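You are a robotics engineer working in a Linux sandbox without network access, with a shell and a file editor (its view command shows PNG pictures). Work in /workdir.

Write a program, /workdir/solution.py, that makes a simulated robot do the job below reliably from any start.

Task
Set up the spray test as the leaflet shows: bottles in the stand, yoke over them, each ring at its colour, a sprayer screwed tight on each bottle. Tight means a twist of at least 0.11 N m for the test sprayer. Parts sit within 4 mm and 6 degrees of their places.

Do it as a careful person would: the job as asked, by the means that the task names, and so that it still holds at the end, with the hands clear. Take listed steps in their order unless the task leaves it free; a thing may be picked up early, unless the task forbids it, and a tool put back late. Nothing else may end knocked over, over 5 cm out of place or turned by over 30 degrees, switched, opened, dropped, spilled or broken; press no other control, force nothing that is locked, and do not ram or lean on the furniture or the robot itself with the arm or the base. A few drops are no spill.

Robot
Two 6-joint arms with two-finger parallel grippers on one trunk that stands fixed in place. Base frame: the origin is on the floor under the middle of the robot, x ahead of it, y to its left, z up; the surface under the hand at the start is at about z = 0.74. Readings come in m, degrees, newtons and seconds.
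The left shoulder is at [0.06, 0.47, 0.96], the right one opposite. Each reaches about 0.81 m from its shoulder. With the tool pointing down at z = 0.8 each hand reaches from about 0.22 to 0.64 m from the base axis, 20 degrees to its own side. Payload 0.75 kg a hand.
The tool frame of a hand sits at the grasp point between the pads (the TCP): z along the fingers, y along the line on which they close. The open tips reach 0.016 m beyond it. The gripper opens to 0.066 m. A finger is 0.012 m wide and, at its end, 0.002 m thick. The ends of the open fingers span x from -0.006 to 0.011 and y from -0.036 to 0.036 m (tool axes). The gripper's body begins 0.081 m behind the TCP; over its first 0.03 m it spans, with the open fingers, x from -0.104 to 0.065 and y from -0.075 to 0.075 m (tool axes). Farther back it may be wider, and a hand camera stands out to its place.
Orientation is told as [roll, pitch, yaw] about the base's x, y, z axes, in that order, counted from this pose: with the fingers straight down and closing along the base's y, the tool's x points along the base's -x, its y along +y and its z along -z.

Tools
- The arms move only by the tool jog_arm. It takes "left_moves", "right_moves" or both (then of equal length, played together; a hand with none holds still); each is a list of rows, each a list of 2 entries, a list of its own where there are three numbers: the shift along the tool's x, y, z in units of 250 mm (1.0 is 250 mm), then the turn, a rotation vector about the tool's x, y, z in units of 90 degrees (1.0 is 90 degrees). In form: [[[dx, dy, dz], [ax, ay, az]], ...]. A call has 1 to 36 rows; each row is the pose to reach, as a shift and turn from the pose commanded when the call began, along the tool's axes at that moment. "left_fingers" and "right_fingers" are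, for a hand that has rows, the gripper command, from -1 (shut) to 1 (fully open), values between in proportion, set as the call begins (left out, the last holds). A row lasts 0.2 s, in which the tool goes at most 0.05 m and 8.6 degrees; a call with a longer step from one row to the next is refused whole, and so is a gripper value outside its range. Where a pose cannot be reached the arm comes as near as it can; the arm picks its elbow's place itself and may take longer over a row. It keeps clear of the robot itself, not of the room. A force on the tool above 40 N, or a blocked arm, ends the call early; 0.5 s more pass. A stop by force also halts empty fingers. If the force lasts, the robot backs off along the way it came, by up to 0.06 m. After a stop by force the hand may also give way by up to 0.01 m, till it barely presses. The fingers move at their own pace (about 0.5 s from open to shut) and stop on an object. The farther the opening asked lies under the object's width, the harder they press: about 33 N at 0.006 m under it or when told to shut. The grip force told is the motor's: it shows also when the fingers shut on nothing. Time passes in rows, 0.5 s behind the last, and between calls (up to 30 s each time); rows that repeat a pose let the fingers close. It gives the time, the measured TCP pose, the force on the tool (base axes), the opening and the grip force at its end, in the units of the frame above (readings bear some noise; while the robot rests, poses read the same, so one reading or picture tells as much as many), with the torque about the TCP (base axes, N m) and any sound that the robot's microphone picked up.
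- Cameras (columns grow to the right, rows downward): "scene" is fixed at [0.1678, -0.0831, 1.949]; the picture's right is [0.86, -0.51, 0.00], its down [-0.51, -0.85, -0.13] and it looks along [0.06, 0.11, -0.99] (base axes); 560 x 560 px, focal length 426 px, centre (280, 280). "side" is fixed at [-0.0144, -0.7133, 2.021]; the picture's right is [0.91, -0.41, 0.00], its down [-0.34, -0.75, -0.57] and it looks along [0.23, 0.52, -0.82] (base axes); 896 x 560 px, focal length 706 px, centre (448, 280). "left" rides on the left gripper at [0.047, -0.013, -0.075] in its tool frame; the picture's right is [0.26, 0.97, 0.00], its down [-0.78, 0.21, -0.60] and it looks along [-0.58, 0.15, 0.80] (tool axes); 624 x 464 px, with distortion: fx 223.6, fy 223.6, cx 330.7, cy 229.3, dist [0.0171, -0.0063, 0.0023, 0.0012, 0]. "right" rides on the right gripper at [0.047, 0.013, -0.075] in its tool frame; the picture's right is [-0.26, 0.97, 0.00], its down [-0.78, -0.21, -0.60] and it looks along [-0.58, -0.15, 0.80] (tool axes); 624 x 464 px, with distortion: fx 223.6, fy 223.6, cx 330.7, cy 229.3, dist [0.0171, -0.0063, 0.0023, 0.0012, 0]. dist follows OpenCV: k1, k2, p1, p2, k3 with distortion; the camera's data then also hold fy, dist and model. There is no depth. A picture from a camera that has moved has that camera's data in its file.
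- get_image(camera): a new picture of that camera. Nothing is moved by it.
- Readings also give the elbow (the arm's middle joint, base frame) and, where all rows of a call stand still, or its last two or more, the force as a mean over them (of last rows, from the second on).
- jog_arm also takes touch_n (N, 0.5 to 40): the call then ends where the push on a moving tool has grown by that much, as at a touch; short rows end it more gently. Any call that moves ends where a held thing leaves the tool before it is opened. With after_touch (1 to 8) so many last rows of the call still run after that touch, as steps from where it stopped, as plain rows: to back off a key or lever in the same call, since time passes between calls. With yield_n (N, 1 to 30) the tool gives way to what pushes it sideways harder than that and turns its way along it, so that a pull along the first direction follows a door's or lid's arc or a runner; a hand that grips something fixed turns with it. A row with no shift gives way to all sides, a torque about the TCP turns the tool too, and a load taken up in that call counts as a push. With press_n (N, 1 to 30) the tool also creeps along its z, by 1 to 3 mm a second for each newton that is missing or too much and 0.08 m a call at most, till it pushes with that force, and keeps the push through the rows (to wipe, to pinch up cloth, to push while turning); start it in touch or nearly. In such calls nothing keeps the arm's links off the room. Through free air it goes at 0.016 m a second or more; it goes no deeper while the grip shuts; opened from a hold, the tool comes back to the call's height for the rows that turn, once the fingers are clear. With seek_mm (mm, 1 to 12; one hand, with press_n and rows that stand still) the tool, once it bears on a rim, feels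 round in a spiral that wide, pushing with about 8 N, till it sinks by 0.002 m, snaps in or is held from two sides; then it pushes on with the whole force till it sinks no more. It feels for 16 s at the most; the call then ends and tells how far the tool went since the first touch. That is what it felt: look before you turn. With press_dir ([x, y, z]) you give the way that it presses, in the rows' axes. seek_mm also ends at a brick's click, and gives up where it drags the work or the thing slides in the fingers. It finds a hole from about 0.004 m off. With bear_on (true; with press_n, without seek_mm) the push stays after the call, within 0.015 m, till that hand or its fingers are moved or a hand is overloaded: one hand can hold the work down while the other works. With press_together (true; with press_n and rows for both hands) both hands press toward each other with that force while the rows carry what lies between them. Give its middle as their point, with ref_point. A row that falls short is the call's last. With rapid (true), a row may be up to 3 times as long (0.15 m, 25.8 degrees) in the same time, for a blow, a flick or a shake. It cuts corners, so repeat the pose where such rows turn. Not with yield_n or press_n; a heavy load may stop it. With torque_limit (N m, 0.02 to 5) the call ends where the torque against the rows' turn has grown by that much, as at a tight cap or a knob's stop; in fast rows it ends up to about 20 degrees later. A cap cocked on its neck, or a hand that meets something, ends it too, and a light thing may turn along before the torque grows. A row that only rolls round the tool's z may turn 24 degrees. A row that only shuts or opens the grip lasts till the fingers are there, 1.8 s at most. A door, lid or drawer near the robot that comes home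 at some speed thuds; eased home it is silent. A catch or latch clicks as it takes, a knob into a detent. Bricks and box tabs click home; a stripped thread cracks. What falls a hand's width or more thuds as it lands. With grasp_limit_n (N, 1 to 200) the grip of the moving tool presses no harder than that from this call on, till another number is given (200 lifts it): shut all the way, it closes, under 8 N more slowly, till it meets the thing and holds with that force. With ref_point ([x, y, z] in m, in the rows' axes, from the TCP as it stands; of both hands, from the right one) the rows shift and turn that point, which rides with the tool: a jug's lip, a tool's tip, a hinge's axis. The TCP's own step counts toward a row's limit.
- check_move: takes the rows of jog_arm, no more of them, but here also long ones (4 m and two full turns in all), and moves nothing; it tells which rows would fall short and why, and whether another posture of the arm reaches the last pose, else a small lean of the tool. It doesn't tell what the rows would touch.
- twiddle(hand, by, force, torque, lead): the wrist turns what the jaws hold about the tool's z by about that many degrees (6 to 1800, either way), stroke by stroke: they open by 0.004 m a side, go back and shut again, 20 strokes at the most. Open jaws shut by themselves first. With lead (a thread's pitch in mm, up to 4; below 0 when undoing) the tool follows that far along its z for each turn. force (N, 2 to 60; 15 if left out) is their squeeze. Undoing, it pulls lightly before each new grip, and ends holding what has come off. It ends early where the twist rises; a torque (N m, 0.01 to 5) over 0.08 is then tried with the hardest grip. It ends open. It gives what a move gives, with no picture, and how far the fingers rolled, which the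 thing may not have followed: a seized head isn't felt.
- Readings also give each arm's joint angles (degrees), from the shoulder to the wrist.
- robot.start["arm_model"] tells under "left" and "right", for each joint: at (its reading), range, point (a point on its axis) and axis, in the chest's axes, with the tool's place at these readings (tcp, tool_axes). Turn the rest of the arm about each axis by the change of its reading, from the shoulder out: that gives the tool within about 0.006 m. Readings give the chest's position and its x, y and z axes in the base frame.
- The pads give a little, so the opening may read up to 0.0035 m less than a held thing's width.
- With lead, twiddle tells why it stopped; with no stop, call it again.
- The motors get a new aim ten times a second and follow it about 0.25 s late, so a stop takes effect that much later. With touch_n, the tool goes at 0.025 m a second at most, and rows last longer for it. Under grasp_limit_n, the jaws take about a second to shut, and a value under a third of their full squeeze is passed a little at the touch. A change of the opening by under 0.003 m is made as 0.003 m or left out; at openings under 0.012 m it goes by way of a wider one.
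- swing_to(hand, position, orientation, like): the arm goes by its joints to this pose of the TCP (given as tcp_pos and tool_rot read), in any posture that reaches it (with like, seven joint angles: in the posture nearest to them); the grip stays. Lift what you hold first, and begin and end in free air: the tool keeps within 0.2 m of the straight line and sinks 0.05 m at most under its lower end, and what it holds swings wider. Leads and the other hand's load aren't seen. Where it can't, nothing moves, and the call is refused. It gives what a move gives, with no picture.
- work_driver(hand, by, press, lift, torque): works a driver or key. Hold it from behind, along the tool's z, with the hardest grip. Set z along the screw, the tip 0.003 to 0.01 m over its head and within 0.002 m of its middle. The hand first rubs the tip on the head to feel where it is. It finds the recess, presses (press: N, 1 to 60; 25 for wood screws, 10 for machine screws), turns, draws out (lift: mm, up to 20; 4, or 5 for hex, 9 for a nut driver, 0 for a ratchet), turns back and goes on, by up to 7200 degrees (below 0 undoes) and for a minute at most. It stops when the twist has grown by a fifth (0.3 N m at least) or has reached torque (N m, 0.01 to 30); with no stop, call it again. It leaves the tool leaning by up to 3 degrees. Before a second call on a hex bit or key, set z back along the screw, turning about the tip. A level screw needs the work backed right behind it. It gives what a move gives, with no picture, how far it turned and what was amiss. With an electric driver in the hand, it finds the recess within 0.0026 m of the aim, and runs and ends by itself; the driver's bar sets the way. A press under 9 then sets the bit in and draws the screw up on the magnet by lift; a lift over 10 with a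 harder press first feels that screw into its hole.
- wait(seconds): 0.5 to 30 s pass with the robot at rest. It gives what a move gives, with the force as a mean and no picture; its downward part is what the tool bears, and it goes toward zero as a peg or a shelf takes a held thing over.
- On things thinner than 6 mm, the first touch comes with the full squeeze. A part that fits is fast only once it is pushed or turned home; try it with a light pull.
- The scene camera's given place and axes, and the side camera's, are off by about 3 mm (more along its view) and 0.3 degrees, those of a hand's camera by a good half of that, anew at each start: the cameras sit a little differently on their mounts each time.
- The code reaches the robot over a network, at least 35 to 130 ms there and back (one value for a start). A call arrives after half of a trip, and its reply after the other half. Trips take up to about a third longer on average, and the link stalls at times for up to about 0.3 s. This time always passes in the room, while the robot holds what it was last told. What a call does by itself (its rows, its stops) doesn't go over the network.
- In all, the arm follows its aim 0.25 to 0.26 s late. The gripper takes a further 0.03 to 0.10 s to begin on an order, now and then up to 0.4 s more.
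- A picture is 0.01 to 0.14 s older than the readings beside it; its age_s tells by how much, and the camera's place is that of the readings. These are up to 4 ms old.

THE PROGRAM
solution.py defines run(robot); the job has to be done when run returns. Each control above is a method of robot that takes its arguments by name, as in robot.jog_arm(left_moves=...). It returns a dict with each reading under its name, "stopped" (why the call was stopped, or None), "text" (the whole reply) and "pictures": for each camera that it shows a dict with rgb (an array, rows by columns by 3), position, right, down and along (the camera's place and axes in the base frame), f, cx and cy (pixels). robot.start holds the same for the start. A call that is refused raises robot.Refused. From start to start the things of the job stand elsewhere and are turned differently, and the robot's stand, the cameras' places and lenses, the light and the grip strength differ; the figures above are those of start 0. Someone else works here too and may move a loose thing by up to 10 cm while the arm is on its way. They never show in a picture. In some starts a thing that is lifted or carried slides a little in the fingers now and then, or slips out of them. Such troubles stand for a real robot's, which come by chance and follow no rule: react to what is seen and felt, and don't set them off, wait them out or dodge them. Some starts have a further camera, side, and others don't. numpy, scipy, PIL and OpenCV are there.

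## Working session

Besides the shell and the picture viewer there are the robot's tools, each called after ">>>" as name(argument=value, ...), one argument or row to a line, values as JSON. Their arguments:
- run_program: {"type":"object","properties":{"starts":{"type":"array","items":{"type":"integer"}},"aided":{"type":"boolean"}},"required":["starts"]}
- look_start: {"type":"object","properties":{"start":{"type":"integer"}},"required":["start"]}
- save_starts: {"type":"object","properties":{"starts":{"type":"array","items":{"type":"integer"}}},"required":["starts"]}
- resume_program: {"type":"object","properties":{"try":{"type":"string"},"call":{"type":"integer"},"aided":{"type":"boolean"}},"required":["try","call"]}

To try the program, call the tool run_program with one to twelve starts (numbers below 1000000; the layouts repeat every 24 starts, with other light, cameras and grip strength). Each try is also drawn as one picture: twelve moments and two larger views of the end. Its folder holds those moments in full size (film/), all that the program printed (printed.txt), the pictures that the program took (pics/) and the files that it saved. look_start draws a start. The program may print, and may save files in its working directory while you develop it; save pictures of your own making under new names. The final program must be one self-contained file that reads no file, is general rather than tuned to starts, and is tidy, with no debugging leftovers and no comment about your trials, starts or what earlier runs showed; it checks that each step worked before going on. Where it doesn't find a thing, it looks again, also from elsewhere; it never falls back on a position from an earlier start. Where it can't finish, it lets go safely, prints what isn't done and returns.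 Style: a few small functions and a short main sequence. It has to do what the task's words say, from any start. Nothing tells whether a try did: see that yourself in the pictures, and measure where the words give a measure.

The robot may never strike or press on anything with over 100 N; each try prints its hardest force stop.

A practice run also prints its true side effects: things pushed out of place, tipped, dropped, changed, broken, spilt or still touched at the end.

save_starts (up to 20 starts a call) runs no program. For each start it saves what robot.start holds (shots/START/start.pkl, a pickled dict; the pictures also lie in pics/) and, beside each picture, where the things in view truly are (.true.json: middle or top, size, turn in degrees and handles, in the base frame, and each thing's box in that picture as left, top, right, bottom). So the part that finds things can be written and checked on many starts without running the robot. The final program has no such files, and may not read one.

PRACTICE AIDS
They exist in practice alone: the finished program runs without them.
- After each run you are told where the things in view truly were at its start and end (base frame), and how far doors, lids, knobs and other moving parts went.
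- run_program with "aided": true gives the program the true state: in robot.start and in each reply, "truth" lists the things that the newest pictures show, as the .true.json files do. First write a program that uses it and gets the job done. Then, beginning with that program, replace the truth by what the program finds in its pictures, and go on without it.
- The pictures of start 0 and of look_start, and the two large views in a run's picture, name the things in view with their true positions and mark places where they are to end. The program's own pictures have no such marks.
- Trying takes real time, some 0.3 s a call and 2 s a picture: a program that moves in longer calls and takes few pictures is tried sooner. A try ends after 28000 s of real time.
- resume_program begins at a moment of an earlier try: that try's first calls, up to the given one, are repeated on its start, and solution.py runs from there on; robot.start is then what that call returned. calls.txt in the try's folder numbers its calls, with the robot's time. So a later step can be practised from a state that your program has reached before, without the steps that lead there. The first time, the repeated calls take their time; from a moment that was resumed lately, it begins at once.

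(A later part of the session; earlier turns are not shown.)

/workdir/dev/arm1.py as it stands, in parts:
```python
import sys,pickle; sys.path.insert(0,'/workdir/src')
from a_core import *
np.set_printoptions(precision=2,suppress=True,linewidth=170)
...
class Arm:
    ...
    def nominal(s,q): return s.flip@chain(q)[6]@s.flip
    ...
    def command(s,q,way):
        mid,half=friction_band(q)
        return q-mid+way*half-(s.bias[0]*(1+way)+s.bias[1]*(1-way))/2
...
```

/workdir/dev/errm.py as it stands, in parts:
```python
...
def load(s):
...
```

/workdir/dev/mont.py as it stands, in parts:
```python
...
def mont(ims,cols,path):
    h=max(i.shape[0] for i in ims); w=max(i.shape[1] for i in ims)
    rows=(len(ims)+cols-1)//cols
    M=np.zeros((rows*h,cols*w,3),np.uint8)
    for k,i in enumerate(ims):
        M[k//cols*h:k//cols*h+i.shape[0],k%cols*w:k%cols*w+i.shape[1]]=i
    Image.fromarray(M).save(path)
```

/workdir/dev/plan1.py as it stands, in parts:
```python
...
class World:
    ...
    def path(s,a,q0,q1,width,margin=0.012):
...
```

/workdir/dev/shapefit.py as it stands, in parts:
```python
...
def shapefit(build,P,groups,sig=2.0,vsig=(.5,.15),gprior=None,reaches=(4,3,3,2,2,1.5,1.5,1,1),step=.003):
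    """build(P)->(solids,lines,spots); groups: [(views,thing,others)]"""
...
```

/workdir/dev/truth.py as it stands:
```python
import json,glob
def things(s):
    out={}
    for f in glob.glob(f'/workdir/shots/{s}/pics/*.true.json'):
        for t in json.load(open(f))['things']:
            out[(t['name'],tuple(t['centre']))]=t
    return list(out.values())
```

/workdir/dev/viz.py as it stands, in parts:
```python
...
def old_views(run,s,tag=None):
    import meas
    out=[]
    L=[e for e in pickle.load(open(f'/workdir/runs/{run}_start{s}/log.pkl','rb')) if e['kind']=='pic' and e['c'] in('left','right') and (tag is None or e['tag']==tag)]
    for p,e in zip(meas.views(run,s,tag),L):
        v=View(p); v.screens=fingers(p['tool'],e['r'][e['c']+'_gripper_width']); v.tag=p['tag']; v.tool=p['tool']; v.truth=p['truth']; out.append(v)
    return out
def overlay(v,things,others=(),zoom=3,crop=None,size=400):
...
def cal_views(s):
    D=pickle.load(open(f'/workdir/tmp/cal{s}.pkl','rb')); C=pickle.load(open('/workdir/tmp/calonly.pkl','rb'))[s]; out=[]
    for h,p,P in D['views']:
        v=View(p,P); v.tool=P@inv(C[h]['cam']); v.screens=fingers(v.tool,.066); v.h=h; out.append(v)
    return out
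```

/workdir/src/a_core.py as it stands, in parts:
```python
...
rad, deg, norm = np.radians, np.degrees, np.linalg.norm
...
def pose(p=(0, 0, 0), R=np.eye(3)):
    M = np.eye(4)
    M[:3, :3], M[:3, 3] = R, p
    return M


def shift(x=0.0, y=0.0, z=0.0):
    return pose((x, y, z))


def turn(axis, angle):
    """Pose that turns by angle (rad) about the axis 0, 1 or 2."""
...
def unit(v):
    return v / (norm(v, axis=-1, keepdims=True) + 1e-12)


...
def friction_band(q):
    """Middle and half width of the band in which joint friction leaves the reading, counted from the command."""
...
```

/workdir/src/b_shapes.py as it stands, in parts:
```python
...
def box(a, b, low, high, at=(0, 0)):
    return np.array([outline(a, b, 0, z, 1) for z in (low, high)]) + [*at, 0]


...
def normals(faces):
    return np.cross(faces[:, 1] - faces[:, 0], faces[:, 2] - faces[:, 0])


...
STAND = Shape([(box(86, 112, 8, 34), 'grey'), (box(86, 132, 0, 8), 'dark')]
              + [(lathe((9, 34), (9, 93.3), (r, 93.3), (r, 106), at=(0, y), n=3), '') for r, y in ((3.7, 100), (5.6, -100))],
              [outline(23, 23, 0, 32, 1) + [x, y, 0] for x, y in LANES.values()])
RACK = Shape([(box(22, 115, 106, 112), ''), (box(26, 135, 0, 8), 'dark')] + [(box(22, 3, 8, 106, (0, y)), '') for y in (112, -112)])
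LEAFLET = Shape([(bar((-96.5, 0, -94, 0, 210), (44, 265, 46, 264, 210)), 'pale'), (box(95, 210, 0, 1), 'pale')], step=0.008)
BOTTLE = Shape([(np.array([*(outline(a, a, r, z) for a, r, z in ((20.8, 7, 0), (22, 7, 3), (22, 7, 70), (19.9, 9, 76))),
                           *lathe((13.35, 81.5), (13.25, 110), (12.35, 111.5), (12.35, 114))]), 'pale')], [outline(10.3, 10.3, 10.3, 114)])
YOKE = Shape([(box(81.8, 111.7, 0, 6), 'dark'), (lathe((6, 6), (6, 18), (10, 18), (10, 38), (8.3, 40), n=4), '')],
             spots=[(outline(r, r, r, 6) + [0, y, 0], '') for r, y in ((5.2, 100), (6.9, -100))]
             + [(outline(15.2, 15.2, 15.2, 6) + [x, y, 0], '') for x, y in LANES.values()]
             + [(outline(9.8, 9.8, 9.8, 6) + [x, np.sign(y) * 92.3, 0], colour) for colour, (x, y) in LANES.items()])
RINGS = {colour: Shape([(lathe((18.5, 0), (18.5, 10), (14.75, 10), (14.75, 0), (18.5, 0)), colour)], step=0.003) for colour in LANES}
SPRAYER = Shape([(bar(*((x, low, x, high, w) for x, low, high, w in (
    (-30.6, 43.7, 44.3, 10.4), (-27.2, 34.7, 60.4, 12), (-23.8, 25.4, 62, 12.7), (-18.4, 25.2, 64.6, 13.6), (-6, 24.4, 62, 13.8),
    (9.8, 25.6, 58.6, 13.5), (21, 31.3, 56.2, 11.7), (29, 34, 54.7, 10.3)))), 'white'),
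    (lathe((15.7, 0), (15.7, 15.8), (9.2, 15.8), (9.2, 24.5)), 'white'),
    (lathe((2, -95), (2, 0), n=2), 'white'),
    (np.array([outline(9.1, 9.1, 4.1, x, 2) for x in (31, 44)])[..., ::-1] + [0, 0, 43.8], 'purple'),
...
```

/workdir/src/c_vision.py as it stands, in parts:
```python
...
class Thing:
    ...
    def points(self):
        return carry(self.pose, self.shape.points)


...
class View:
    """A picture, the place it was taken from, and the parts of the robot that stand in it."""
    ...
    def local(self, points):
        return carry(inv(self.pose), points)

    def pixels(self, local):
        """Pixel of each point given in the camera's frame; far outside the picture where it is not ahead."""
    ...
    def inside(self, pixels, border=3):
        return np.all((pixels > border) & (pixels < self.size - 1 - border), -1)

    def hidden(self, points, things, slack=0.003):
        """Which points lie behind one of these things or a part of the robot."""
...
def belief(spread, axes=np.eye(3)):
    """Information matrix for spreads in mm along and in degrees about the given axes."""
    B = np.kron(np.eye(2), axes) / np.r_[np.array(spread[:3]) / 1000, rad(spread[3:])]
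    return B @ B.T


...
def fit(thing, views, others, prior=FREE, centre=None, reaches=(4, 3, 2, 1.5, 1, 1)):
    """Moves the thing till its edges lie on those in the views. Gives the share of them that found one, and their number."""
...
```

View /workdir/tmp/a.png

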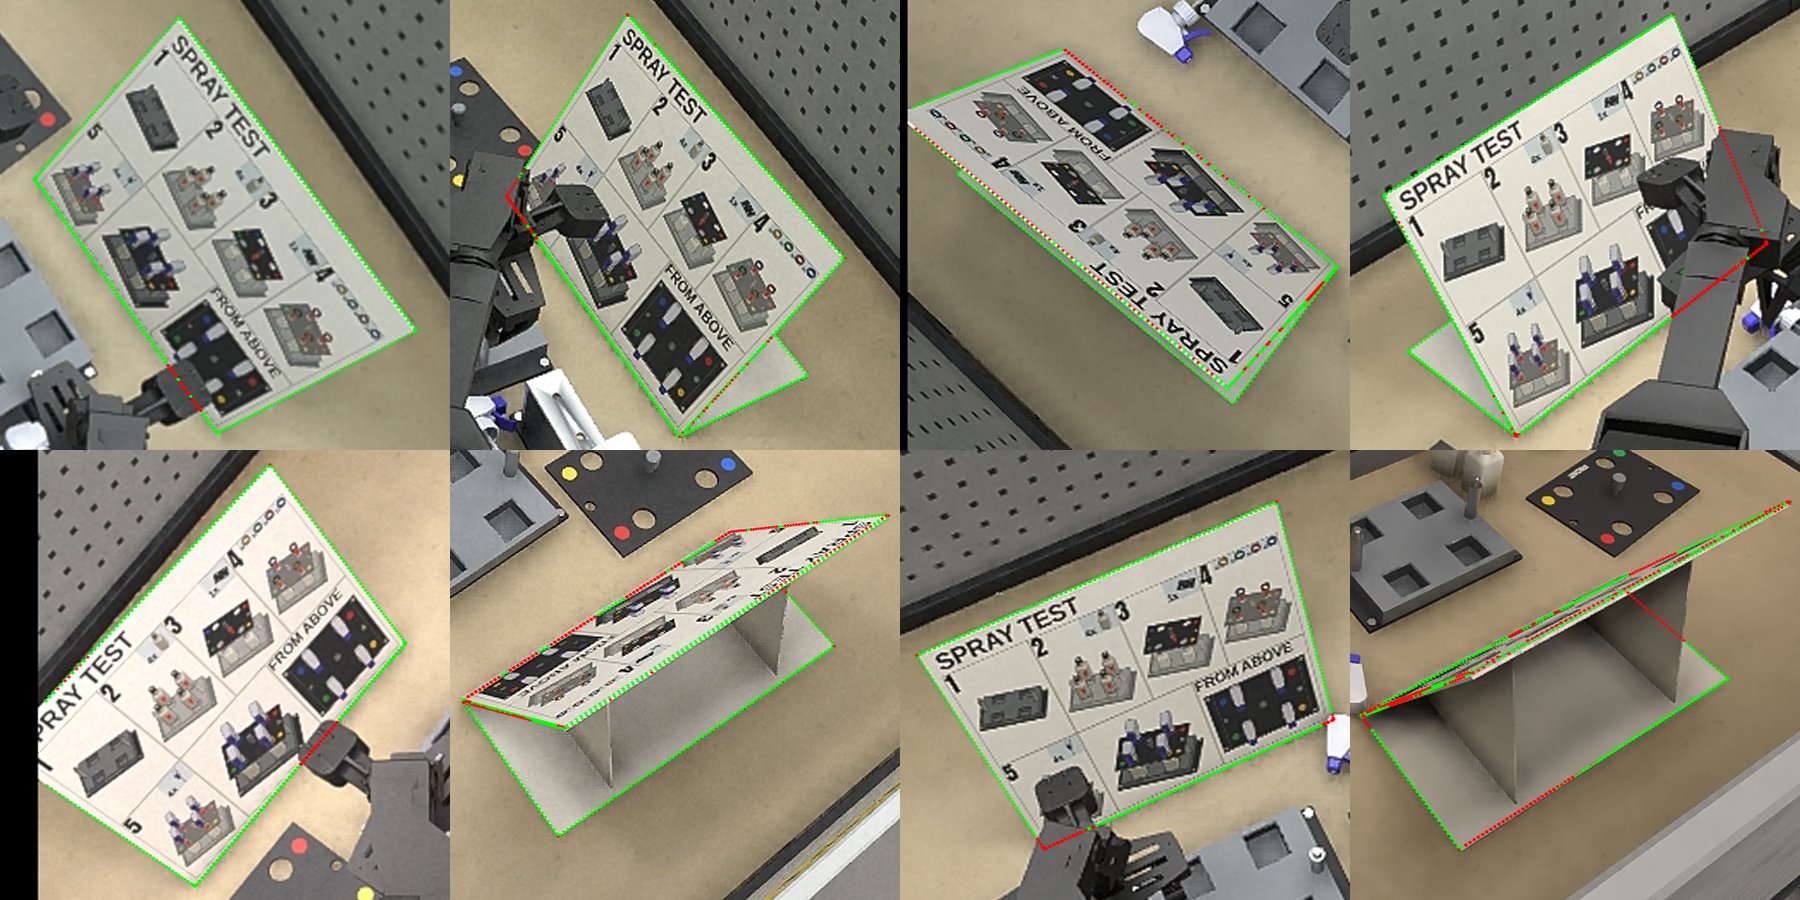

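```bash
cd /workdir; sed -i 's/bar((-96.5, 0, -94, 0, 210), (44, 265, 46, 264, 210))/bar((-95.5, 0, -93, 0, 210), (54, 265, 56, 264, 210))/' src/b_shapes.py
cat > dev/colstat.py <<'EOF'
from viz import *
from truth import things
import collections
S=collections.defaultdict(list)
def feats(rgb):
    g=np.log(rgb.astype(np.float32)+6); return np.stack([g[...,0]-g[...,1],g[...,1]-g[...,2],g.mean(-1)],-1)
def sample(v,T,tag):
    F=feats(cv2.GaussianBlur(v.rgb,(0,0),.7))
    P=np.array([(x,y,.74) for x in np.arange(.25,.7,.01) for y in np.arange(-.5,.5,.01)]); px=v.pixels(v.local(P)); px=px[v.inside(px)].round().astype(int)
    f=F[px[:,1],px[:,0]]; f=f[(f[:,1]>.08)&(f[:,1]<.5)&(f[:,0]>-.02)&(f[:,0]<.25)&(f[:,2]>4.2)]
    if len(f)<300: return
    t=np.median(f,0); S[tag,'tableabs'].append(t[None]); S[tag,'table'].append(f[::20]-t)
    for th in T:
        sh=th.shape; P=th.points(); n=sh.normals@th.pose[:3,:3].T; px=v.pixels(v.local(P))
        k=np.flatnonzero(((unit(v.pose[:3,3]-P)*n).sum(1)>.5)&v.inside(px)); k=k[::max(1,len(k)//500)]; k=k[~v.hidden(P[k],T)]
        px=px[k].round().astype(int); f=F[px[:,1],px[:,0]]-t
        for c in set(sh.colours[k]):
            if c: S[tag,th.name+' '+c].append(f[sh.colours[k]==c])
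def build(s):
    T=[]
    for t in things(s):
        n=t['name']; M=shift(*t['centre'][:2],.74)
        if t['tilt']: continue
        if 'bottle' in n: T.append(Thing('bottle',BOTTLE,M@turn(2,rad(t['yaw']))))
        if 'yoke' in n: T.append(Thing('yoke',YOKE,M@turn(2,rad(t['yaw']+90))))
        if 'leaflet' in n: T.append(Thing('leaf',LEAFLET,M@turn(2,rad(t['yaw']+90))))
        if 'ring' in n: T.append(Thing('ring',RINGS[n.split()[0]],M))
        if 'sprayer' in n: T.append(Thing('spr',SPRAYER,shift(t['centre'][0]+.007,t['centre'][1],.852)@turn(2,np.pi)))
    return T
for s in range(12):
    L=pickle.load(open(f'/workdir/runs/005_start{s}/log.pkl','rb'))
    for e in L[2:4]:
        r=e if 'pictures' in e else e.get('r',e); p=list(r['pictures'].values())[0] if 'pictures' in r else e['p']
        v=View(p); T=build(s); y=[t for t in T if t.name=='yoke'][0]; M0=y.pose.copy(); fit(y,[v],[],belief([8,8,.1,.01,.01,1]),reaches=(5,4,3,2,1,1))
        d=y.pose[:3,3]-M0[:3,3]; y.pose=M0; v.pose[:3,3]-=d
        for t in T: fit(t,[v],[o for o in T if o is not t],belief([2,2,.1,.01,.01,1]),reaches=(2,1,1))
        sample(v,T,'fix')
for s in (9,33,57,81):
    T=build(9)+[Thing('stand',STAND,shift(.39,.0295,.7395))]
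    for v in cal_views(s)[::4]+old_views('010',s)[::3]: sample(v,T,'hand%d'%s)
H=collections.defaultdict(list)
for (tag,c),a in S.items(): H[tag[:4],c]+=a
for k in sorted(H,key=lambda k:k[::-1]):
    a=np.concatenate(H[k]); print('%-5s %-13s'%k,' | '.join(' '.join('%5.2f'%x for x in np.percentile(a[:,i],[5,25,50,75,95])) for i in range(3)))
EOF
python dev/colstat.py
```

```text
fix   bottle pale   -0.10 -0.07 -0.06 -0.05 -0.01 | -0.18 -0.14 -0.12 -0.09 -0.01 | -0.93 -0.46 -0.06  0.15  0.31
hand  bottle pale   -0.08 -0.07 -0.06 -0.03  0.01 | -0.15 -0.13 -0.10 -0.06  0.02 | -0.75 -0.32 -0.09  0.11  0.32
fix   leaf pale     -0.10 -0.07 -0.06 -0.05 -0.03 | -0.19 -0.14 -0.13 -0.12 -0.08 | -1.28 -0.39  0.01  0.16  0.22
fix   ring blue     -0.43 -0.26 -0.17 -0.10 -0.04 | -0.85 -0.67 -0.51 -0.37 -0.17 | -1.33 -0.93 -0.54 -0.32 -0.11
hand  ring blue     -0.46 -0.34 -0.23 -0.13 -0.05 | -0.86 -0.75 -0.61 -0.43 -0.19 | -1.29 -1.02 -0.75 -0.50 -0.20
fix   ring green    -0.85 -0.55 -0.38 -0.22 -0.06 | -0.18  0.11  0.20  0.35  0.57 | -1.48 -1.02 -0.56 -0.32 -0.08
hand  ring green    -0.92 -0.69 -0.50 -0.32 -0.10 |  0.05  0.20  0.31  0.40  0.49 | -1.43 -1.08 -0.84 -0.56 -0.22
fix   ring red      -0.09  0.19  0.45  0.70  1.08 | -0.21 -0.11 -0.04 -0.00  0.12 | -1.43 -1.21 -0.59 -0.32  0.14
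hand  ring red       0.24  0.55  0.74  0.94  1.13 | -0.13 -0.08 -0.03  0.03  0.10 | -1.43 -1.13 -0.63 -0.36 -0.20
fix   ring yellow   -0.08 -0.01  0.03  0.07  0.13 | -0.19  0.20  0.36  0.57  1.16 | -1.22 -0.75 -0.30 -0.07  0.05
hand  ring yellow    0.03  0.06  0.09  0.12  0.16 |  0.24  0.49  0.73  1.03  1.47 | -1.30 -0.99 -0.69 -0.32 -0.08
fix   spr purple    -0.07 -0.04 -0.01  0.01  0.03 | -1.15 -1.04 -0.91 -0.72 -0.38 | -1.33 -0.96 -0.59 -0.28 -0.03
hand  spr purple    -0.12 -0.05 -0.02  0.01  0.04 | -1.22 -1.13 -0.99 -0.82 -0.47 | -1.37 -0.99 -0.82 -0.51 -0.15
fix   spr white     -0.11 -0.09 -0.08 -0.08 -0.05 | -0.26 -0.23 -0.21 -0.18 -0.12 | -1.76 -0.29  0.23  0.36  0.43
hand  spr white     -0.11 -0.10 -0.09 -0.08 -0.06 | -0.28 -0.24 -0.23 -0.22 -0.18 | -0.77 -0.40 -0.18  0.00  0.41
hand  stand dark    -0.11 -0.10 -0.09 -0.05  0.01 | -0.25 -0.22 -0.20 -0.16 -0.01 | -1.51 -1.03 -0.85 -0.48  0.39
hand  stand grey    -0.13 -0.12 -0.11 -0.11 -0.08 | -0.24 -0.23 -0.22 -0.21 -0.18 | -1.19 -0.36 -0.09 -0.04  0.00
fix   table         -0.05 -0.01 -0.00  0.00  0.01 | -0.10 -0.01 -0.00  0.01  0.02 | -0.45 -0.09 -0.00  0.04  0.09
hand  table         -0.05 -0.01  0.00  0.00  0.01 | -0.11 -0.01  0.00  0.01  0.02 | -0.50 -0.09  0.00  0.04  0.10
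fix   tableabs       0.05  0.06  0.10  0.12  0.15 |  0.15  0.18  0.20  0.22  0.24 |  4.96  5.12  5.17  5.21  5.32
hand  tableabs       0.07  0.08  0.09  0.11  0.14 |  0.17  0.18  0.19  0.21  0.22 |  4.95  5.02  5.07  5.14  5.24
fix   yoke blue     -0.52 -0.42 -0.37 -0.33 -0.29 | -0.80 -0.72 -0.68 -0.63 -0.56 | -0.41 -0.31 -0.26 -0.22 -0.19
hand  yoke blue     -0.56 -0.49 -0.42 -0.33 -0.21 | -0.83 -0.78 -0.72 -0.64 -0.49 | -0.72 -0.51 -0.38 -0.34 -0.27
fix   yoke dark     -0.11 -0.10 -0.09 -0.08 -0.02 | -0.21 -0.20 -0.19 -0.17 -0.06 | -0.93 -0.79 -0.66 -0.60 -0.48
hand  yoke dark     -0.12 -0.10 -0.09 -0.08  0.00 | -0.22 -0.20 -0.19 -0.17 -0.02 | -0.96 -0.86 -0.78 -0.65 -0.42
fix   yoke green    -0.97 -0.83 -0.72 -0.62 -0.51 |  0.10  0.17  0.24  0.29  0.34 | -0.49 -0.37 -0.30 -0.26 -0.21
hand  yoke green    -1.06 -0.97 -0.77 -0.67 -0.43 |  0.05  0.19  0.25  0.35  0.39 | -0.75 -0.51 -0.42 -0.36 -0.30
fix   yoke red       0.07  0.47  0.62  0.79  0.95 | -0.18 -0.17 -0.16 -0.15 -0.14 | -0.68 -0.41 -0.34 -0.29 -0.25
hand  yoke red       0.49  0.66  0.79  0.89  0.99 | -0.19 -0.17 -0.16 -0.15 -0.13 | -0.55 -0.43 -0.38 -0.30 -0.22
fix   yoke yellow   -0.10 -0.08 -0.04 -0.00  0.03 | -0.16  0.34  0.46  0.62  0.84 | -1.00 -0.10  0.02  0.07  0.11
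hand  yoke yellow   -0.04 -0.01  0.01  0.03  0.05 |  0.35  0.54  0.67  0.78  0.99 | -0.44 -0.12 -0.03  0.02  0.08
```

```bash
cd /workdir; python - <<'EOF'
import sys; sys.path.insert(0,'dev')
from arm1 import *
L=[e for e in pickle.load(open('runs/013_start9/log.pkl','rb')) if e['kind']=='jog']
print(len(L))
prev={}
n=0
for e in L:
    h=e['h']
    if h in prev and h=='right' and 60<n<100:
        p=prev[h]; mid,half=friction_band(e['q']); a=Arm.__new__(Arm); a.flip=np.eye(4)
        z=(a.nominal(e['q'])[2,3]-a.nominal(e['goal'])[2,3])*1000
        print('dt %.1f'%(e['r']['clock']-p['r']['clock']),'dgoal',deg(e['goal']-p['q'])[[1,2,4]],'dq',deg(e['q']-p['q'])[[1,2,4]],'pos in band',((e['q']-e['c']-mid)/half)[[1,2,4]],'half',deg(half)[[1,2]],'ez %.1f'%z,list(e['kw'].values()))
    prev[h]=e; n+=h=='right'
EOF
```

```text
102
dt 1.3 dgoal [ 5.51  0.67 -6.89] dq [ 5.7   0.84 -7.26] pos in band [-0.96 -0.6   1.48] half [1.26 0.52] ez -1.7 []
dt 1.6 dgoal [ 1.77 -0.14 -1.61] dq [ 1.79 -0.06 -1.49] pos in band [-0.02  0.14  1.17] half [1.27 0.52] ez -0.4 []
dt 1.4 dgoal [-0.03 -0.08 -0.12] dq [-0.   -0.03 -0.31] pos in band [-0.01  0.08 -0.09] half [1.27 0.52] ez -0.3 []
dt 1.4 dgoal [-0.03 -0.05  0.18] dq [-0.02  0.01  0.1 ] pos in band [-0.03  0.13  0.06] half [1.27 0.52] ez -0.2 [-1.0]
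dt 1.5 dgoal [-1.63 -0.08  1.74] dq [-1.79 -0.02  1.97] pos in band [0.81 0.27 0.3 ] half [1.25 0.52] ez 0.7 []
dt 2.6 dgoal [-20.52 -10.29  30.66] dq [-20.28 -10.3   30.55] pos in band [ 1.04  0.7  -0.56] half [1.02 0.48] ez -1.5 []
dt 2.1 dgoal [ 33.85 -45.17  11.18] dq [ 34.33 -45.63  11.41] pos in band [-0.64 -0.28  0.67] half [1.35 0.47] ez -2.0 []
dt 1.6 dgoal [ 0.2   1.79 -2.24] dq [ 0.05  1.78 -2.31] pos in band [ 0.01 -0.37  0.72] half [1.36 0.47] ez 1.5 []
dt 1.4 dgoal [0.15 0.02 0.07] dq [ 0.1   0.   -0.06] pos in band [ 0.04 -0.38  0.32] half [1.36 0.47] ez 0.5 []
dt 1.4 dgoal [0.05 0.02 0.13] dq [ 0.01 -0.11  0.23] pos in band [ 0.04 -0.62  1.23] half [1.36 0.47] ez 1.0 []
dt 1.4 dgoal [ 0.04  0.13 -0.1 ] dq [-0.05  0.09 -0.2 ] pos in band [-0.   -0.44  0.42] half [1.36 0.47] ez 1.0 []
dt 1.9 dgoal [ 0.67  0.96 -1.41] dq [ 0.59  0.93 -1.4 ] pos in band [-0.01 -0.46  0.79] half [1.36 0.47] ez 0.9 []
dt 1.6 dgoal [ 0.72  0.87 -1.49] dq [ 0.68  0.81 -1.64] pos in band [ 0.   -0.56  0.01] half [1.37 0.47] ez 0.7 []
dt 1.6 dgoal [ 0.58  0.68 -1.  ] dq [ 0.61  0.68 -0.89] pos in band [ 0.04 -0.47  1.03] half [1.37 0.47] ez -0.3 []
dt 1.2 dgoal [ 0.18  0.22 -0.54] dq [ 0.23  0.2  -0.47] pos in band [-0.89 -1.01  1.43] half [1.37 0.47] ez -0.4 []
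dt 1.2 dgoal [0. 0. 0.] dq [ 0.03  0.13 -0.21] pos in band [ 0.05 -0.2  -0.32] half [1.37 0.47] ez -0.9 [0.5151515151515151]
dt 1.6 dgoal [-2.96 -4.56  7.52] dq [-3.07 -4.04  7.01] pos in band [ 0.9   1.12 -2.19] half [1.35 0.47] ez -1.6 []
dt 4.9 dgoal [-58.85  39.5   19.51] dq [-58.62  39.53  19.54] pos in band [ 0.31 -0.03 -0.03] half [0.73 0.47] ez -1.1 []
dt 1.2 dgoal [-0.23 -0.03 -0.03] dq [-0.   -0.02  0.02] pos in band [ 0.42 -0.04  0.1 ] half [0.73 0.47] ez -1.1 [0.5151515151515151]
dt 5.9 dgoal [ 31.48  -5.82 -26.  ] dq [ 31.37  -5.68 -26.  ] pos in band [-0.03  0.23 -0.09] half [1.09 0.47] ez 0.1 []
dt 1.3 dgoal [ 2.75  3.96 -6.74] dq [ 2.84  3.96 -6.68] pos in band [-0.91 -0.91  1.4 ] half [1.12 0.48] ez -0.6 []
dt 1.8 dgoal [ 0.9   1.11 -2.16] dq [ 1.05  0.9  -2.04] pos in band [ 0.19 -0.39  0.56] half [1.14 0.48] ez -0.1 []
dt 1.4 dgoal [-0.15  0.2  -0.12] dq [-0.23  0.28 -0.12] pos in band [0.04 0.05 0.18] half [1.13 0.48] ez 0.2 []
dt 1.2 dgoal [ 0.08 -0.08  0.  ] dq [-0.01 -0.02  0.02] pos in band [-0.    0.06  0.27] half [1.13 0.48] ez 0.4 [-1.0]
dt 1.5 dgoal [-0.74 -0.97  1.73] dq [-0.93 -0.83  1.42] pos in band [ 0.84  1.28 -2.84] half [1.12 0.48] ez 0.7 []
dt 2.0 dgoal [ -5.19 -13.11  18.66] dq [ -5.13 -13.26  18.89] pos in band [ 0.93  0.88 -1.31] half [1.06 0.47] ez 0.3 []
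dt 2.5 dgoal [ 29.2  -45.55  16.18] dq [ 29.47 -46.21  16.5 ] pos in band [-0.67 -0.43 -0.09] half [1.35 0.47] ez 1.0 []
dt 1.6 dgoal [-1.1   6.35 -5.18] dq [-0.59  5.7  -4.91] pos in band [ 0.48 -1.9   1.89] half [1.34 0.47] ez -1.3 []
dt 1.7 dgoal [-0.62  8.48 -8.  ] dq [-0.19  8.96 -8.48] pos in band [ 0.55  0.06 -1.22] half [1.34 0.47] ez -6.4 []
dt 1.6 dgoal [ 0.16  3.28 -3.88] dq [ 0.08  3.83 -4.27] pos in band [ 0.29  0.56 -1.6 ] half [1.34 0.47] ez -2.0 []
dt 1.5 dgoal [ 0.44  0.77 -1.28] dq [ 0.09  0.43 -0.96] pos in band [ 0.07 -0.92  1.08] half [1.34 0.47] ez 5.0 []
dt 1.0 dgoal [ 0.35  0.33 -0.31] dq [ 0.03  0.39 -0.47] pos in band [-0.97 -0.86  0.02] half [1.34 0.47] ez 2.7 []
dt 1.0 dgoal [ 0.32 -0.05  0.16] dq [ 0.03  0.04 -0.05] pos in band [-1.11  0.11 -1.57] half [1.34 0.47] ez 2.2 []
dt 1.0 dgoal [ 0.29 -0.09  0.21] dq [ 0.54 -0.03  0.35] pos in band [-0.86  0.29 -0.58] half [1.35 0.47] ez -2.6 []
dt 1.0 dgoal [-0.25 -0.06 -0.14] dq [-0.55 -0.29  0.1 ] pos in band [ 0.99 -0.42  1.4 ] half [1.34 0.47] ez 3.9 []
dt 1.0 dgoal [ 0.29  0.23 -0.24] dq [ 0.02  0.65 -0.64] pos in band [-1.12 -0.01 -0.86] half [1.34 0.47] ez 0.4 []
dt 1.3 dgoal [ 0.47  0.2  -0.41] dq [ 0.82  0.05 -0.11] pos in band [-0.8  -0.59  1.18] half [1.35 0.47] ez -2.4 []
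dt 1.2 dgoal [-0.22  0.51 -0.79] dq [-0.19  0.31 -0.6 ] pos in band [ 1.06 -0.69  0.62] half [1.35 0.47] ez 0.8 []
dt 1.1 dgoal [ 0.11  0.54 -0.67] dq [ 0.18  0.62 -0.74] pos in band [-1.   -0.12 -0.61] half [1.35 0.47] ez -1.0 []
```

```bash
cd /workdir; cp src/a_core.py dev/old_core.py; sed -i "s#^import sys,pickle; sys.path.insert(0,'/workdir/src')#import sys,pickle#; s#^from a_core import \*#from old_core import *#" dev/arm1.py
cat > src/a_core.py <<'EOF'
import itertools

import cv2
import numpy as np
from scipy.sparse.csgraph import dijkstra
from scipy.spatial import cKDTree
from scipy.spatial.transform import Rotation

cv2.setNumThreads(1)
rad, deg, norm, inv = np.radians, np.degrees, np.linalg.norm, np.linalg.inv
X, Y, Z = np.eye(3)
TABLE = 0.74
rng = np.random.default_rng(1)


class Setback(Exception):
    """A step did not go as planned; the parts have to be looked at anew."""


# ---------------------------------------------------------------- poses (4 x 4 matrices, or stacks of them)

def pose(p=(0, 0, 0), R=np.eye(3)):
    M = np.zeros(np.broadcast_shapes(np.shape(p)[:-1], np.shape(R)[:-2]) + (4, 4))
    M[..., :3, :3], M[..., :3, 3], M[..., 3, 3] = R, p, 1
    return M


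def shift(x=0.0, y=0.0, z=0.0):
    return pose(np.stack(np.broadcast_arrays(x, y, z), -1))


def turn(axis, angle):
    """Pose that turns by angle (rad) about the axis 0, 1 or 2."""
    M = pose(np.zeros(np.shape(angle) + (3,)))
    i, j = (axis + 1) % 3, (axis + 2) % 3
    M[..., i, i] = M[..., j, j] = np.cos(angle)
    M[..., j, i] = np.sin(angle)
    M[..., i, j] = -M[..., j, i]
    return M


def gap(A, B):
    """Shift and rotation vector, in the room's axes, that take pose A to pose B."""
    R = B[..., :3, :3] @ A[..., :3, :3].swapaxes(-1, -2)
    return np.concatenate([B[..., :3, 3] - A[..., :3, 3], Rotation.from_matrix(R).as_rotvec()], -1)


def nudge(M, v):
    """The pose M shifted and turned about its own origin, in the room's axes."""
    return pose(M[..., :3, 3] + v[..., :3], Rotation.from_rotvec(v[..., 3:]).as_matrix() @ M[..., :3, :3])


def carry(M, points):
    offset = M[..., None, :3, 3] if M.ndim > 2 else M[:3, 3]
    return np.asarray(points) @ M[..., :3, :3].swapaxes(-1, -2) + offset


def unit(v):
    return v / (norm(v, axis=-1, keepdims=True) + 1e-12)


def wrap(angle, period=2 * np.pi):
    return (angle + period / 2) % period - period / 2


def heading(M):
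    return np.arctan2(M[..., 1, 0], M[..., 0, 0])


def lean(M):
    return np.arccos(np.clip(M[..., 2, 2], -1, 1))


def grid(*axes):
    """Every combination of the given values, as one flat array for each axis."""
    return [a.ravel() for a in np.meshgrid(*axes, indexing='ij')]


DOWN = turn(1, np.pi)


def hand_pose(p, yaw=0.0, tilt=0.0):
    """Tool pose at p: fingers down, then tipped by tilt toward the direction yaw."""
    return pose(p) @ turn(2, yaw) @ turn(1, -tilt) @ DOWN


# ---------------------------------------------------------------- kinematics of the right arm; the left is its mirror image

SHOULDER = np.array([0.06, -0.47, 0.96])
UPPER_ARM, CROOK, FOREARM, HAND = 0.30585, rad(11.227), 0.3, 0.1997
LIMITS = rad([[-95, 120], [-85, 66], [28, 168], [-165, 165], [12, 119], [-168, 168]])
AXES = (2, 1, 1, 0, 1, 0)
LINKS = (pose(SHOULDER), pose(), turn(1, CROOK) @ shift(z=UPPER_ARM) @ turn(1, -CROOK - np.pi / 2), shift(FOREARM), pose(), pose())
FLANGE = shift(HAND) @ turn(1, np.pi / 2)
CAMERA = pose((0.0472, 0.0124, -0.0757), Rotation.from_matrix(
    [[-0.2560, -0.7753, -0.5774], [0.9667, -0.2053, -0.1529], [0, -0.5973, 0.8020]]).as_matrix())


def chain(q):
    """The six joint frames and the tool frame."""
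    M, frames = pose(), []
    for link, axis, angle in zip(LINKS, AXES, np.moveaxis(q, -1, 0)):
        M = M @ link @ turn(axis, angle)
        frames.append(M)
    return np.array(frames + [M @ FLANGE])


def posture(M):
    """Joint angles for a tool pose, with the elbow up and the wrist bent forward; NaN where out of reach."""
    R = M[..., :3, :3] @ FLANGE[:3, :3].T
    x, y, z = np.moveaxis(M[..., :3, 3] - R[..., 0] * HAND - SHOULDER, -1, 0)
    cosine = (x * x + y * y + z * z - UPPER_ARM ** 2 - FOREARM ** 2) / (2 * UPPER_ARM * FOREARM)
    bend, waist = np.arccos(np.where(np.abs(cosine) < 1, cosine, np.nan)), np.arctan2(y, x)
    upper = np.arctan2(np.hypot(x, y), z) - np.arctan2(FOREARM * np.sin(bend), UPPER_ARM + FOREARM * np.cos(bend))
    W = (turn(1, np.pi / 2 - upper - bend) @ turn(2, -waist))[..., :3, :3] @ R
    return np.stack([waist, upper - CROOK, bend + CROOK, np.arctan2(W[..., 1, 0], -W[..., 2, 0]),
                     np.arccos(np.clip(W[..., 0, 0], -1, 1)), np.arctan2(W[..., 0, 1], W[..., 0, 2])], -1)


def friction_band(q):
    """Middle and half width of the band in which sag and friction leave each joint, counted from its command."""
    frames = chain(q)
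    upper, fore = np.sin(q[1] + CROOK), np.cos(q[1] + q[2] - np.pi / 2)
    along = frames[6, :3, 2]
    out = along @ frames[0, :3, 0]
    roll, pitch = (np.cross(along, -Z) @ frames[k, :3, AXES[k]] for k in (3, 4))
    rising = np.array([-0.22, -0.28 + 0.42 * upper + 0.21 * fore + 0.15 * out, -0.97 + 0.9 * fore,
                       -0.16 + 0.75 * roll, -0.21 + 0.3 * pitch, -0.33])
    falling = np.array([0.18, 1.55 + 1.74 * upper + 0.1 * fore + 0.12 * out, 0.23 + 0.63 * fore,
                        0.13 + 0.75 * roll, 0.21 + 0.3 * pitch, 0.2])
    return rad(rising + falling) / 2, rad(falling - rising) / 2
EOF
python - <<'EOF'
import pickle,numpy as np,sys
sys.path.insert(0,'/workdir/dev')
from truth import things
st=pickle.load(open('/workdir/shots/9/start.pkl','rb'))
print([(j['range']) for j in st['arm_model']['right']['joints']] if 'joints' in st['arm_model']['right'] else st['arm_model']['right'])
for s in range(24):
    T=things(s); f=lambda w:[t['centre'] for t in T if w in t['name']]
    print(s,'bottle x %.2f-%.2f y %.2f-%.2f'%(min(c[0] for c in f('bottle')),max(c[0] for c in f('bottle')),min(c[1] for c in f('bottle')),max(c[1] for c in f('bottle'))),'ring x %.2f y %.2f'%(min(c[0] for c in f('ring')),min(c[1] for c in f('ring'))),'yoke',f('yoke')[0][:2],[(t['centre'][0],t['centre'][1],t['tilt']) for t in T if 'spray' in t['name']])
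EOF
```

```text
{'at': [41.65, 11.53, 0.0, 80.7, 0.02, 88.44, 41.51], 'range': [[-175.0, 175.0], [-104.0, 70.0], [0.0, 0.0], [2.0, 178.0], [-175.0, 175.0], [-105.0, 126.0], [-175.0, 175.0]], 'point': [[0.06, -0.47, -0.0481], [0.06, -0.47, 0.0], [0.06, -0.47, 0.0], [0.1484, -0.3914, 0.282], [0.2977, -0.2586, 0.2743], [0.3724, -0.1922, 0.2704], [0.3715, -0.193, 0.1656]], 'axis': [[0.0, 0.0, 1.0], [-0.6645, 0.7473, 0.0], [0.0, 0.0, 0.0], [-0.6645, 0.7473, 0.0], [0.7467, 0.664, -0.039], [-0.6645, 0.7473, 0.0003], [-0.009, -0.0075, -0.9999]], 'slides': [False, False, False, False, False, False, False], 'tcp': [0.3707, -0.1937, 0.0706], 'tool_axes': [[-1.0, -0.0015, 0.0082], [-0.0015, 1.0, -0.0075], [-0.0082, -0.0075, -0.9999]]}
0 bottle x 0.29-0.41 y 0.26-0.56 ring x 0.25 y -0.40 yoke [0.543, 0.369] [(0.31, -0.095, 89), (0.357, -0.133, 107), (0.413, -0.253, 0), (0.294, -0.303, 92)]
1 bottle x 0.26-0.30 y 0.14-0.47 ring x 0.25 y -0.45 yoke [0.526, 0.31] [(0.463, -0.146, 91), (0.507, -0.28, 92), (0.413, -0.353, 0), (0.413, -0.409, 0)]
2 bottle x 0.23-0.32 y 0.20-0.49 ring x 0.22 y -0.50 yoke [0.501, 0.356] [(0.245, -0.21, 92), (0.449, -0.266, 81), (0.363, -0.303, 0), (0.247, -0.404, 90)]
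3 bottle x 0.32-0.47 y 0.14-0.48 ring x 0.25 y -0.37 yoke [0.484, 0.244] [(0.382, -0.172, 91), (0.413, -0.297, 0), (0.518, -0.303, 91), (0.493, -0.376, 93)]
4 bottle x 0.31-0.39 y 0.26-0.56 ring x 0.28 y -0.44 yoke [0.502, 0.365] [(0.531, -0.068, 80), (0.292, -0.212, 102), (0.472, -0.256, 100), (0.361, -0.349, 92)]
5 bottle x 0.36-0.46 y 0.04-0.41 ring x 0.35 y -0.51 yoke [0.551, 0.223] [(0.534, -0.291, 91), (0.421, -0.357, 106), (0.513, -0.453, 0), (0.467, -0.543, 87)]
6 bottle x 0.27-0.37 y 0.15-0.50 ring x 0.25 y -0.47 yoke [0.42, 0.31] [(0.413, -0.241, 0), (0.478, -0.282, 89), (0.516, -0.383, 84), (0.477, -0.499, 92)]
7 bottle x 0.30-0.37 y 0.24-0.46 ring x 0.31 y -0.37 yoke [0.49, 0.33] [(0.421, -0.141, 92), (0.558, -0.172, 84), (0.463, -0.303, 0), (0.565, -0.384, 92)]
8 bottle x 0.26-0.38 y 0.09-0.46 ring x 0.25 y -0.46 yoke [0.456, 0.257] [(0.437, -0.182, 92), (0.473, -0.285, 86), (0.534, -0.374, 91), (0.411, -0.469, 92)]
9 bottle x 0.26-0.35 y 0.23-0.54 ring x 0.26 y -0.42 yoke [0.445, 0.327] [(0.413, -0.138, 98), (0.512, -0.255, 83), (0.413, -0.303, 0), (0.43, -0.395, 103)]
10 bottle x 0.26-0.33 y 0.25-0.53 ring x 0.26 y -0.40 yoke [0.444, 0.425] [(0.498, -0.166, 92), (0.413, -0.197, 0), (0.413, -0.253, 0), (0.494, -0.348, 92)]
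11 bottle x 0.27-0.35 y 0.31-0.61 ring x 0.27 y -0.36 yoke [0.561, 0.456] [(0.413, -0.091, 0), (0.413, -0.147, 0), (0.543, -0.237, 92), (0.457, -0.35, 92)]
12 bottle x 0.24-0.28 y 0.14-0.42 ring x 0.26 y -0.34 yoke [0.446, 0.262] [(0.468, -0.135, 92), (0.53, -0.217, 92), (0.413, -0.353, 0), (0.506, -0.38, 92)]
13 bottle x 0.26-0.28 y 0.17-0.48 ring x 0.25 y -0.41 yoke [0.419, 0.298] [(0.467, -0.107, 91), (0.499, -0.199, 82), (0.413, -0.303, 0), (0.501, -0.352, 92)]
14 bottle x 0.21-0.28 y 0.18-0.53 ring x 0.21 y -0.41 yoke [0.393, 0.325] [(0.365, -0.135, 103), (0.461, -0.254, 92), (0.345, -0.318, 84), (0.382, -0.401, 92)]
15 bottle x 0.24-0.31 y 0.27-0.56 ring x 0.26 y -0.28 yoke [0.451, 0.382] [(0.437, -0.081, 90), (0.508, -0.119, 84), (0.413, -0.253, 0), (0.516, -0.297, 92)]
16 bottle x 0.31-0.48 y 0.12-0.47 ring x 0.30 y -0.42 yoke [0.555, 0.301] [(0.537, -0.22, 92), (0.418, -0.287, 90), (0.548, -0.349, 89), (0.463, -0.459, 0)]
17 bottle x 0.31-0.49 y 0.32-0.61 ring x 0.30 y -0.31 yoke [0.48, 0.43] [(0.459, -0.002, 26), (0.463, -0.147, 0), (0.341, -0.201, 102), (0.494, -0.239, 99)]
18 bottle x 0.35-0.38 y 0.17-0.49 ring x 0.35 y -0.40 yoke [0.559, 0.356] [(0.403, -0.079, 92), (0.416, -0.198, 106), (0.513, -0.253, 0), (0.453, -0.359, 86)]
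19 bottle x 0.28-0.38 y 0.21-0.51 ring x 0.27 y -0.37 yoke [0.44, 0.373] [(0.485, -0.174, 81), (0.499, -0.254, 88), (0.505, -0.34, 82), (0.413, -0.359, 0)]
20 bottle x 0.37-0.41 y 0.20-0.44 ring x 0.36 y -0.52 yoke [0.544, 0.307] [(0.603, -0.249, 92), (0.513, -0.297, 0), (0.513, -0.353, 0), (0.578, -0.411, 92)]
21 bottle x 0.22-0.24 y 0.28-0.61 ring x 0.21 y -0.34 yoke [0.411, 0.435] [(0.455, -0.071, 91), (0.363, -0.147, 0), (0.469, -0.19, 93), (0.387, -0.303, 84)]
22 bottle x 0.36-0.43 y 0.26-0.60 ring x 0.34 y -0.33 yoke [0.542, 0.403] [(0.43, -0.085, 100), (0.455, -0.145, 90), (0.613, -0.231, 92), (0.461, -0.316, 96)]
23 bottle x 0.30-0.34 y 0.03-0.38 ring x 0.34 y -0.47 yoke [0.565, 0.196] [(0.667, -0.192, 92), (0.618, -0.256, 92), (0.611, -0.361, 95), (0.572, -0.419, 90)]
```

```bash
cd /workdir; python -c "import scipy;print(scipy.__version__)"; sed -i '/^TABLE = 0.74$/d' src/b_shapes.py; python - <<'EOF'
import sys; sys.path.insert(0,'/workdir/dev')
from shapefit import *
def pb(P):
    p=type('p',(),P); return ([(box((p.x1-p.x0)/2,p.w,p.z0,p.z1,((p.x0+p.x1)/2,0)),'')],[],[])
G=[]
for s in (2,3,5,7,14,21,22,20):
    st=pickle.load(open(f'/workdir/shots/{s}/start.pkl','rb')); V=[View(st['pictures'][c]) for c in('scene','side')]
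    G.append((V,Thing('l',LEAFLET,pose()),[]))
shapefit(pb,dict(x0=-250,x1=180,w=600,z0=770,z1=830),G,sig=30,vsig=(3,.3),gprior=belief([.1,.1,.1,.01,.01,.01]),reaches=(12,12,12,8,8,6,6,4,4,3,2,2,1,1),step=.015)
mont([overlay(G[i][0][j],[G[i][1]],size=560) for i in(0,1,4) for j in(0,1)],3,'/workdir/tmp/a.png')
EOF
```

```text
1.16.1
good 0.77 x0=-242.46? x1=177.26? w=605.59? z0=766.80? z1=830.05?
view corr mm [1.6  1.01 1.55] deg [0.11 0.25 0.11]
   [-0. -0. -0.] -0.00 0.00
   [ 0.01 -0.    0.  ] -0.00 0.00
   [-0.  0. -0.] 0.00 0.00
   [-0. -0.  0.] -0.00 0.00
   [ 0. -0.  0.] 0.00 0.00
   [0. 0. 0.] -0.00 0.00
   [-0. -0.  0.] -0.00 0.00
   [ 0. -0.  0.] 0.00 0.00
```

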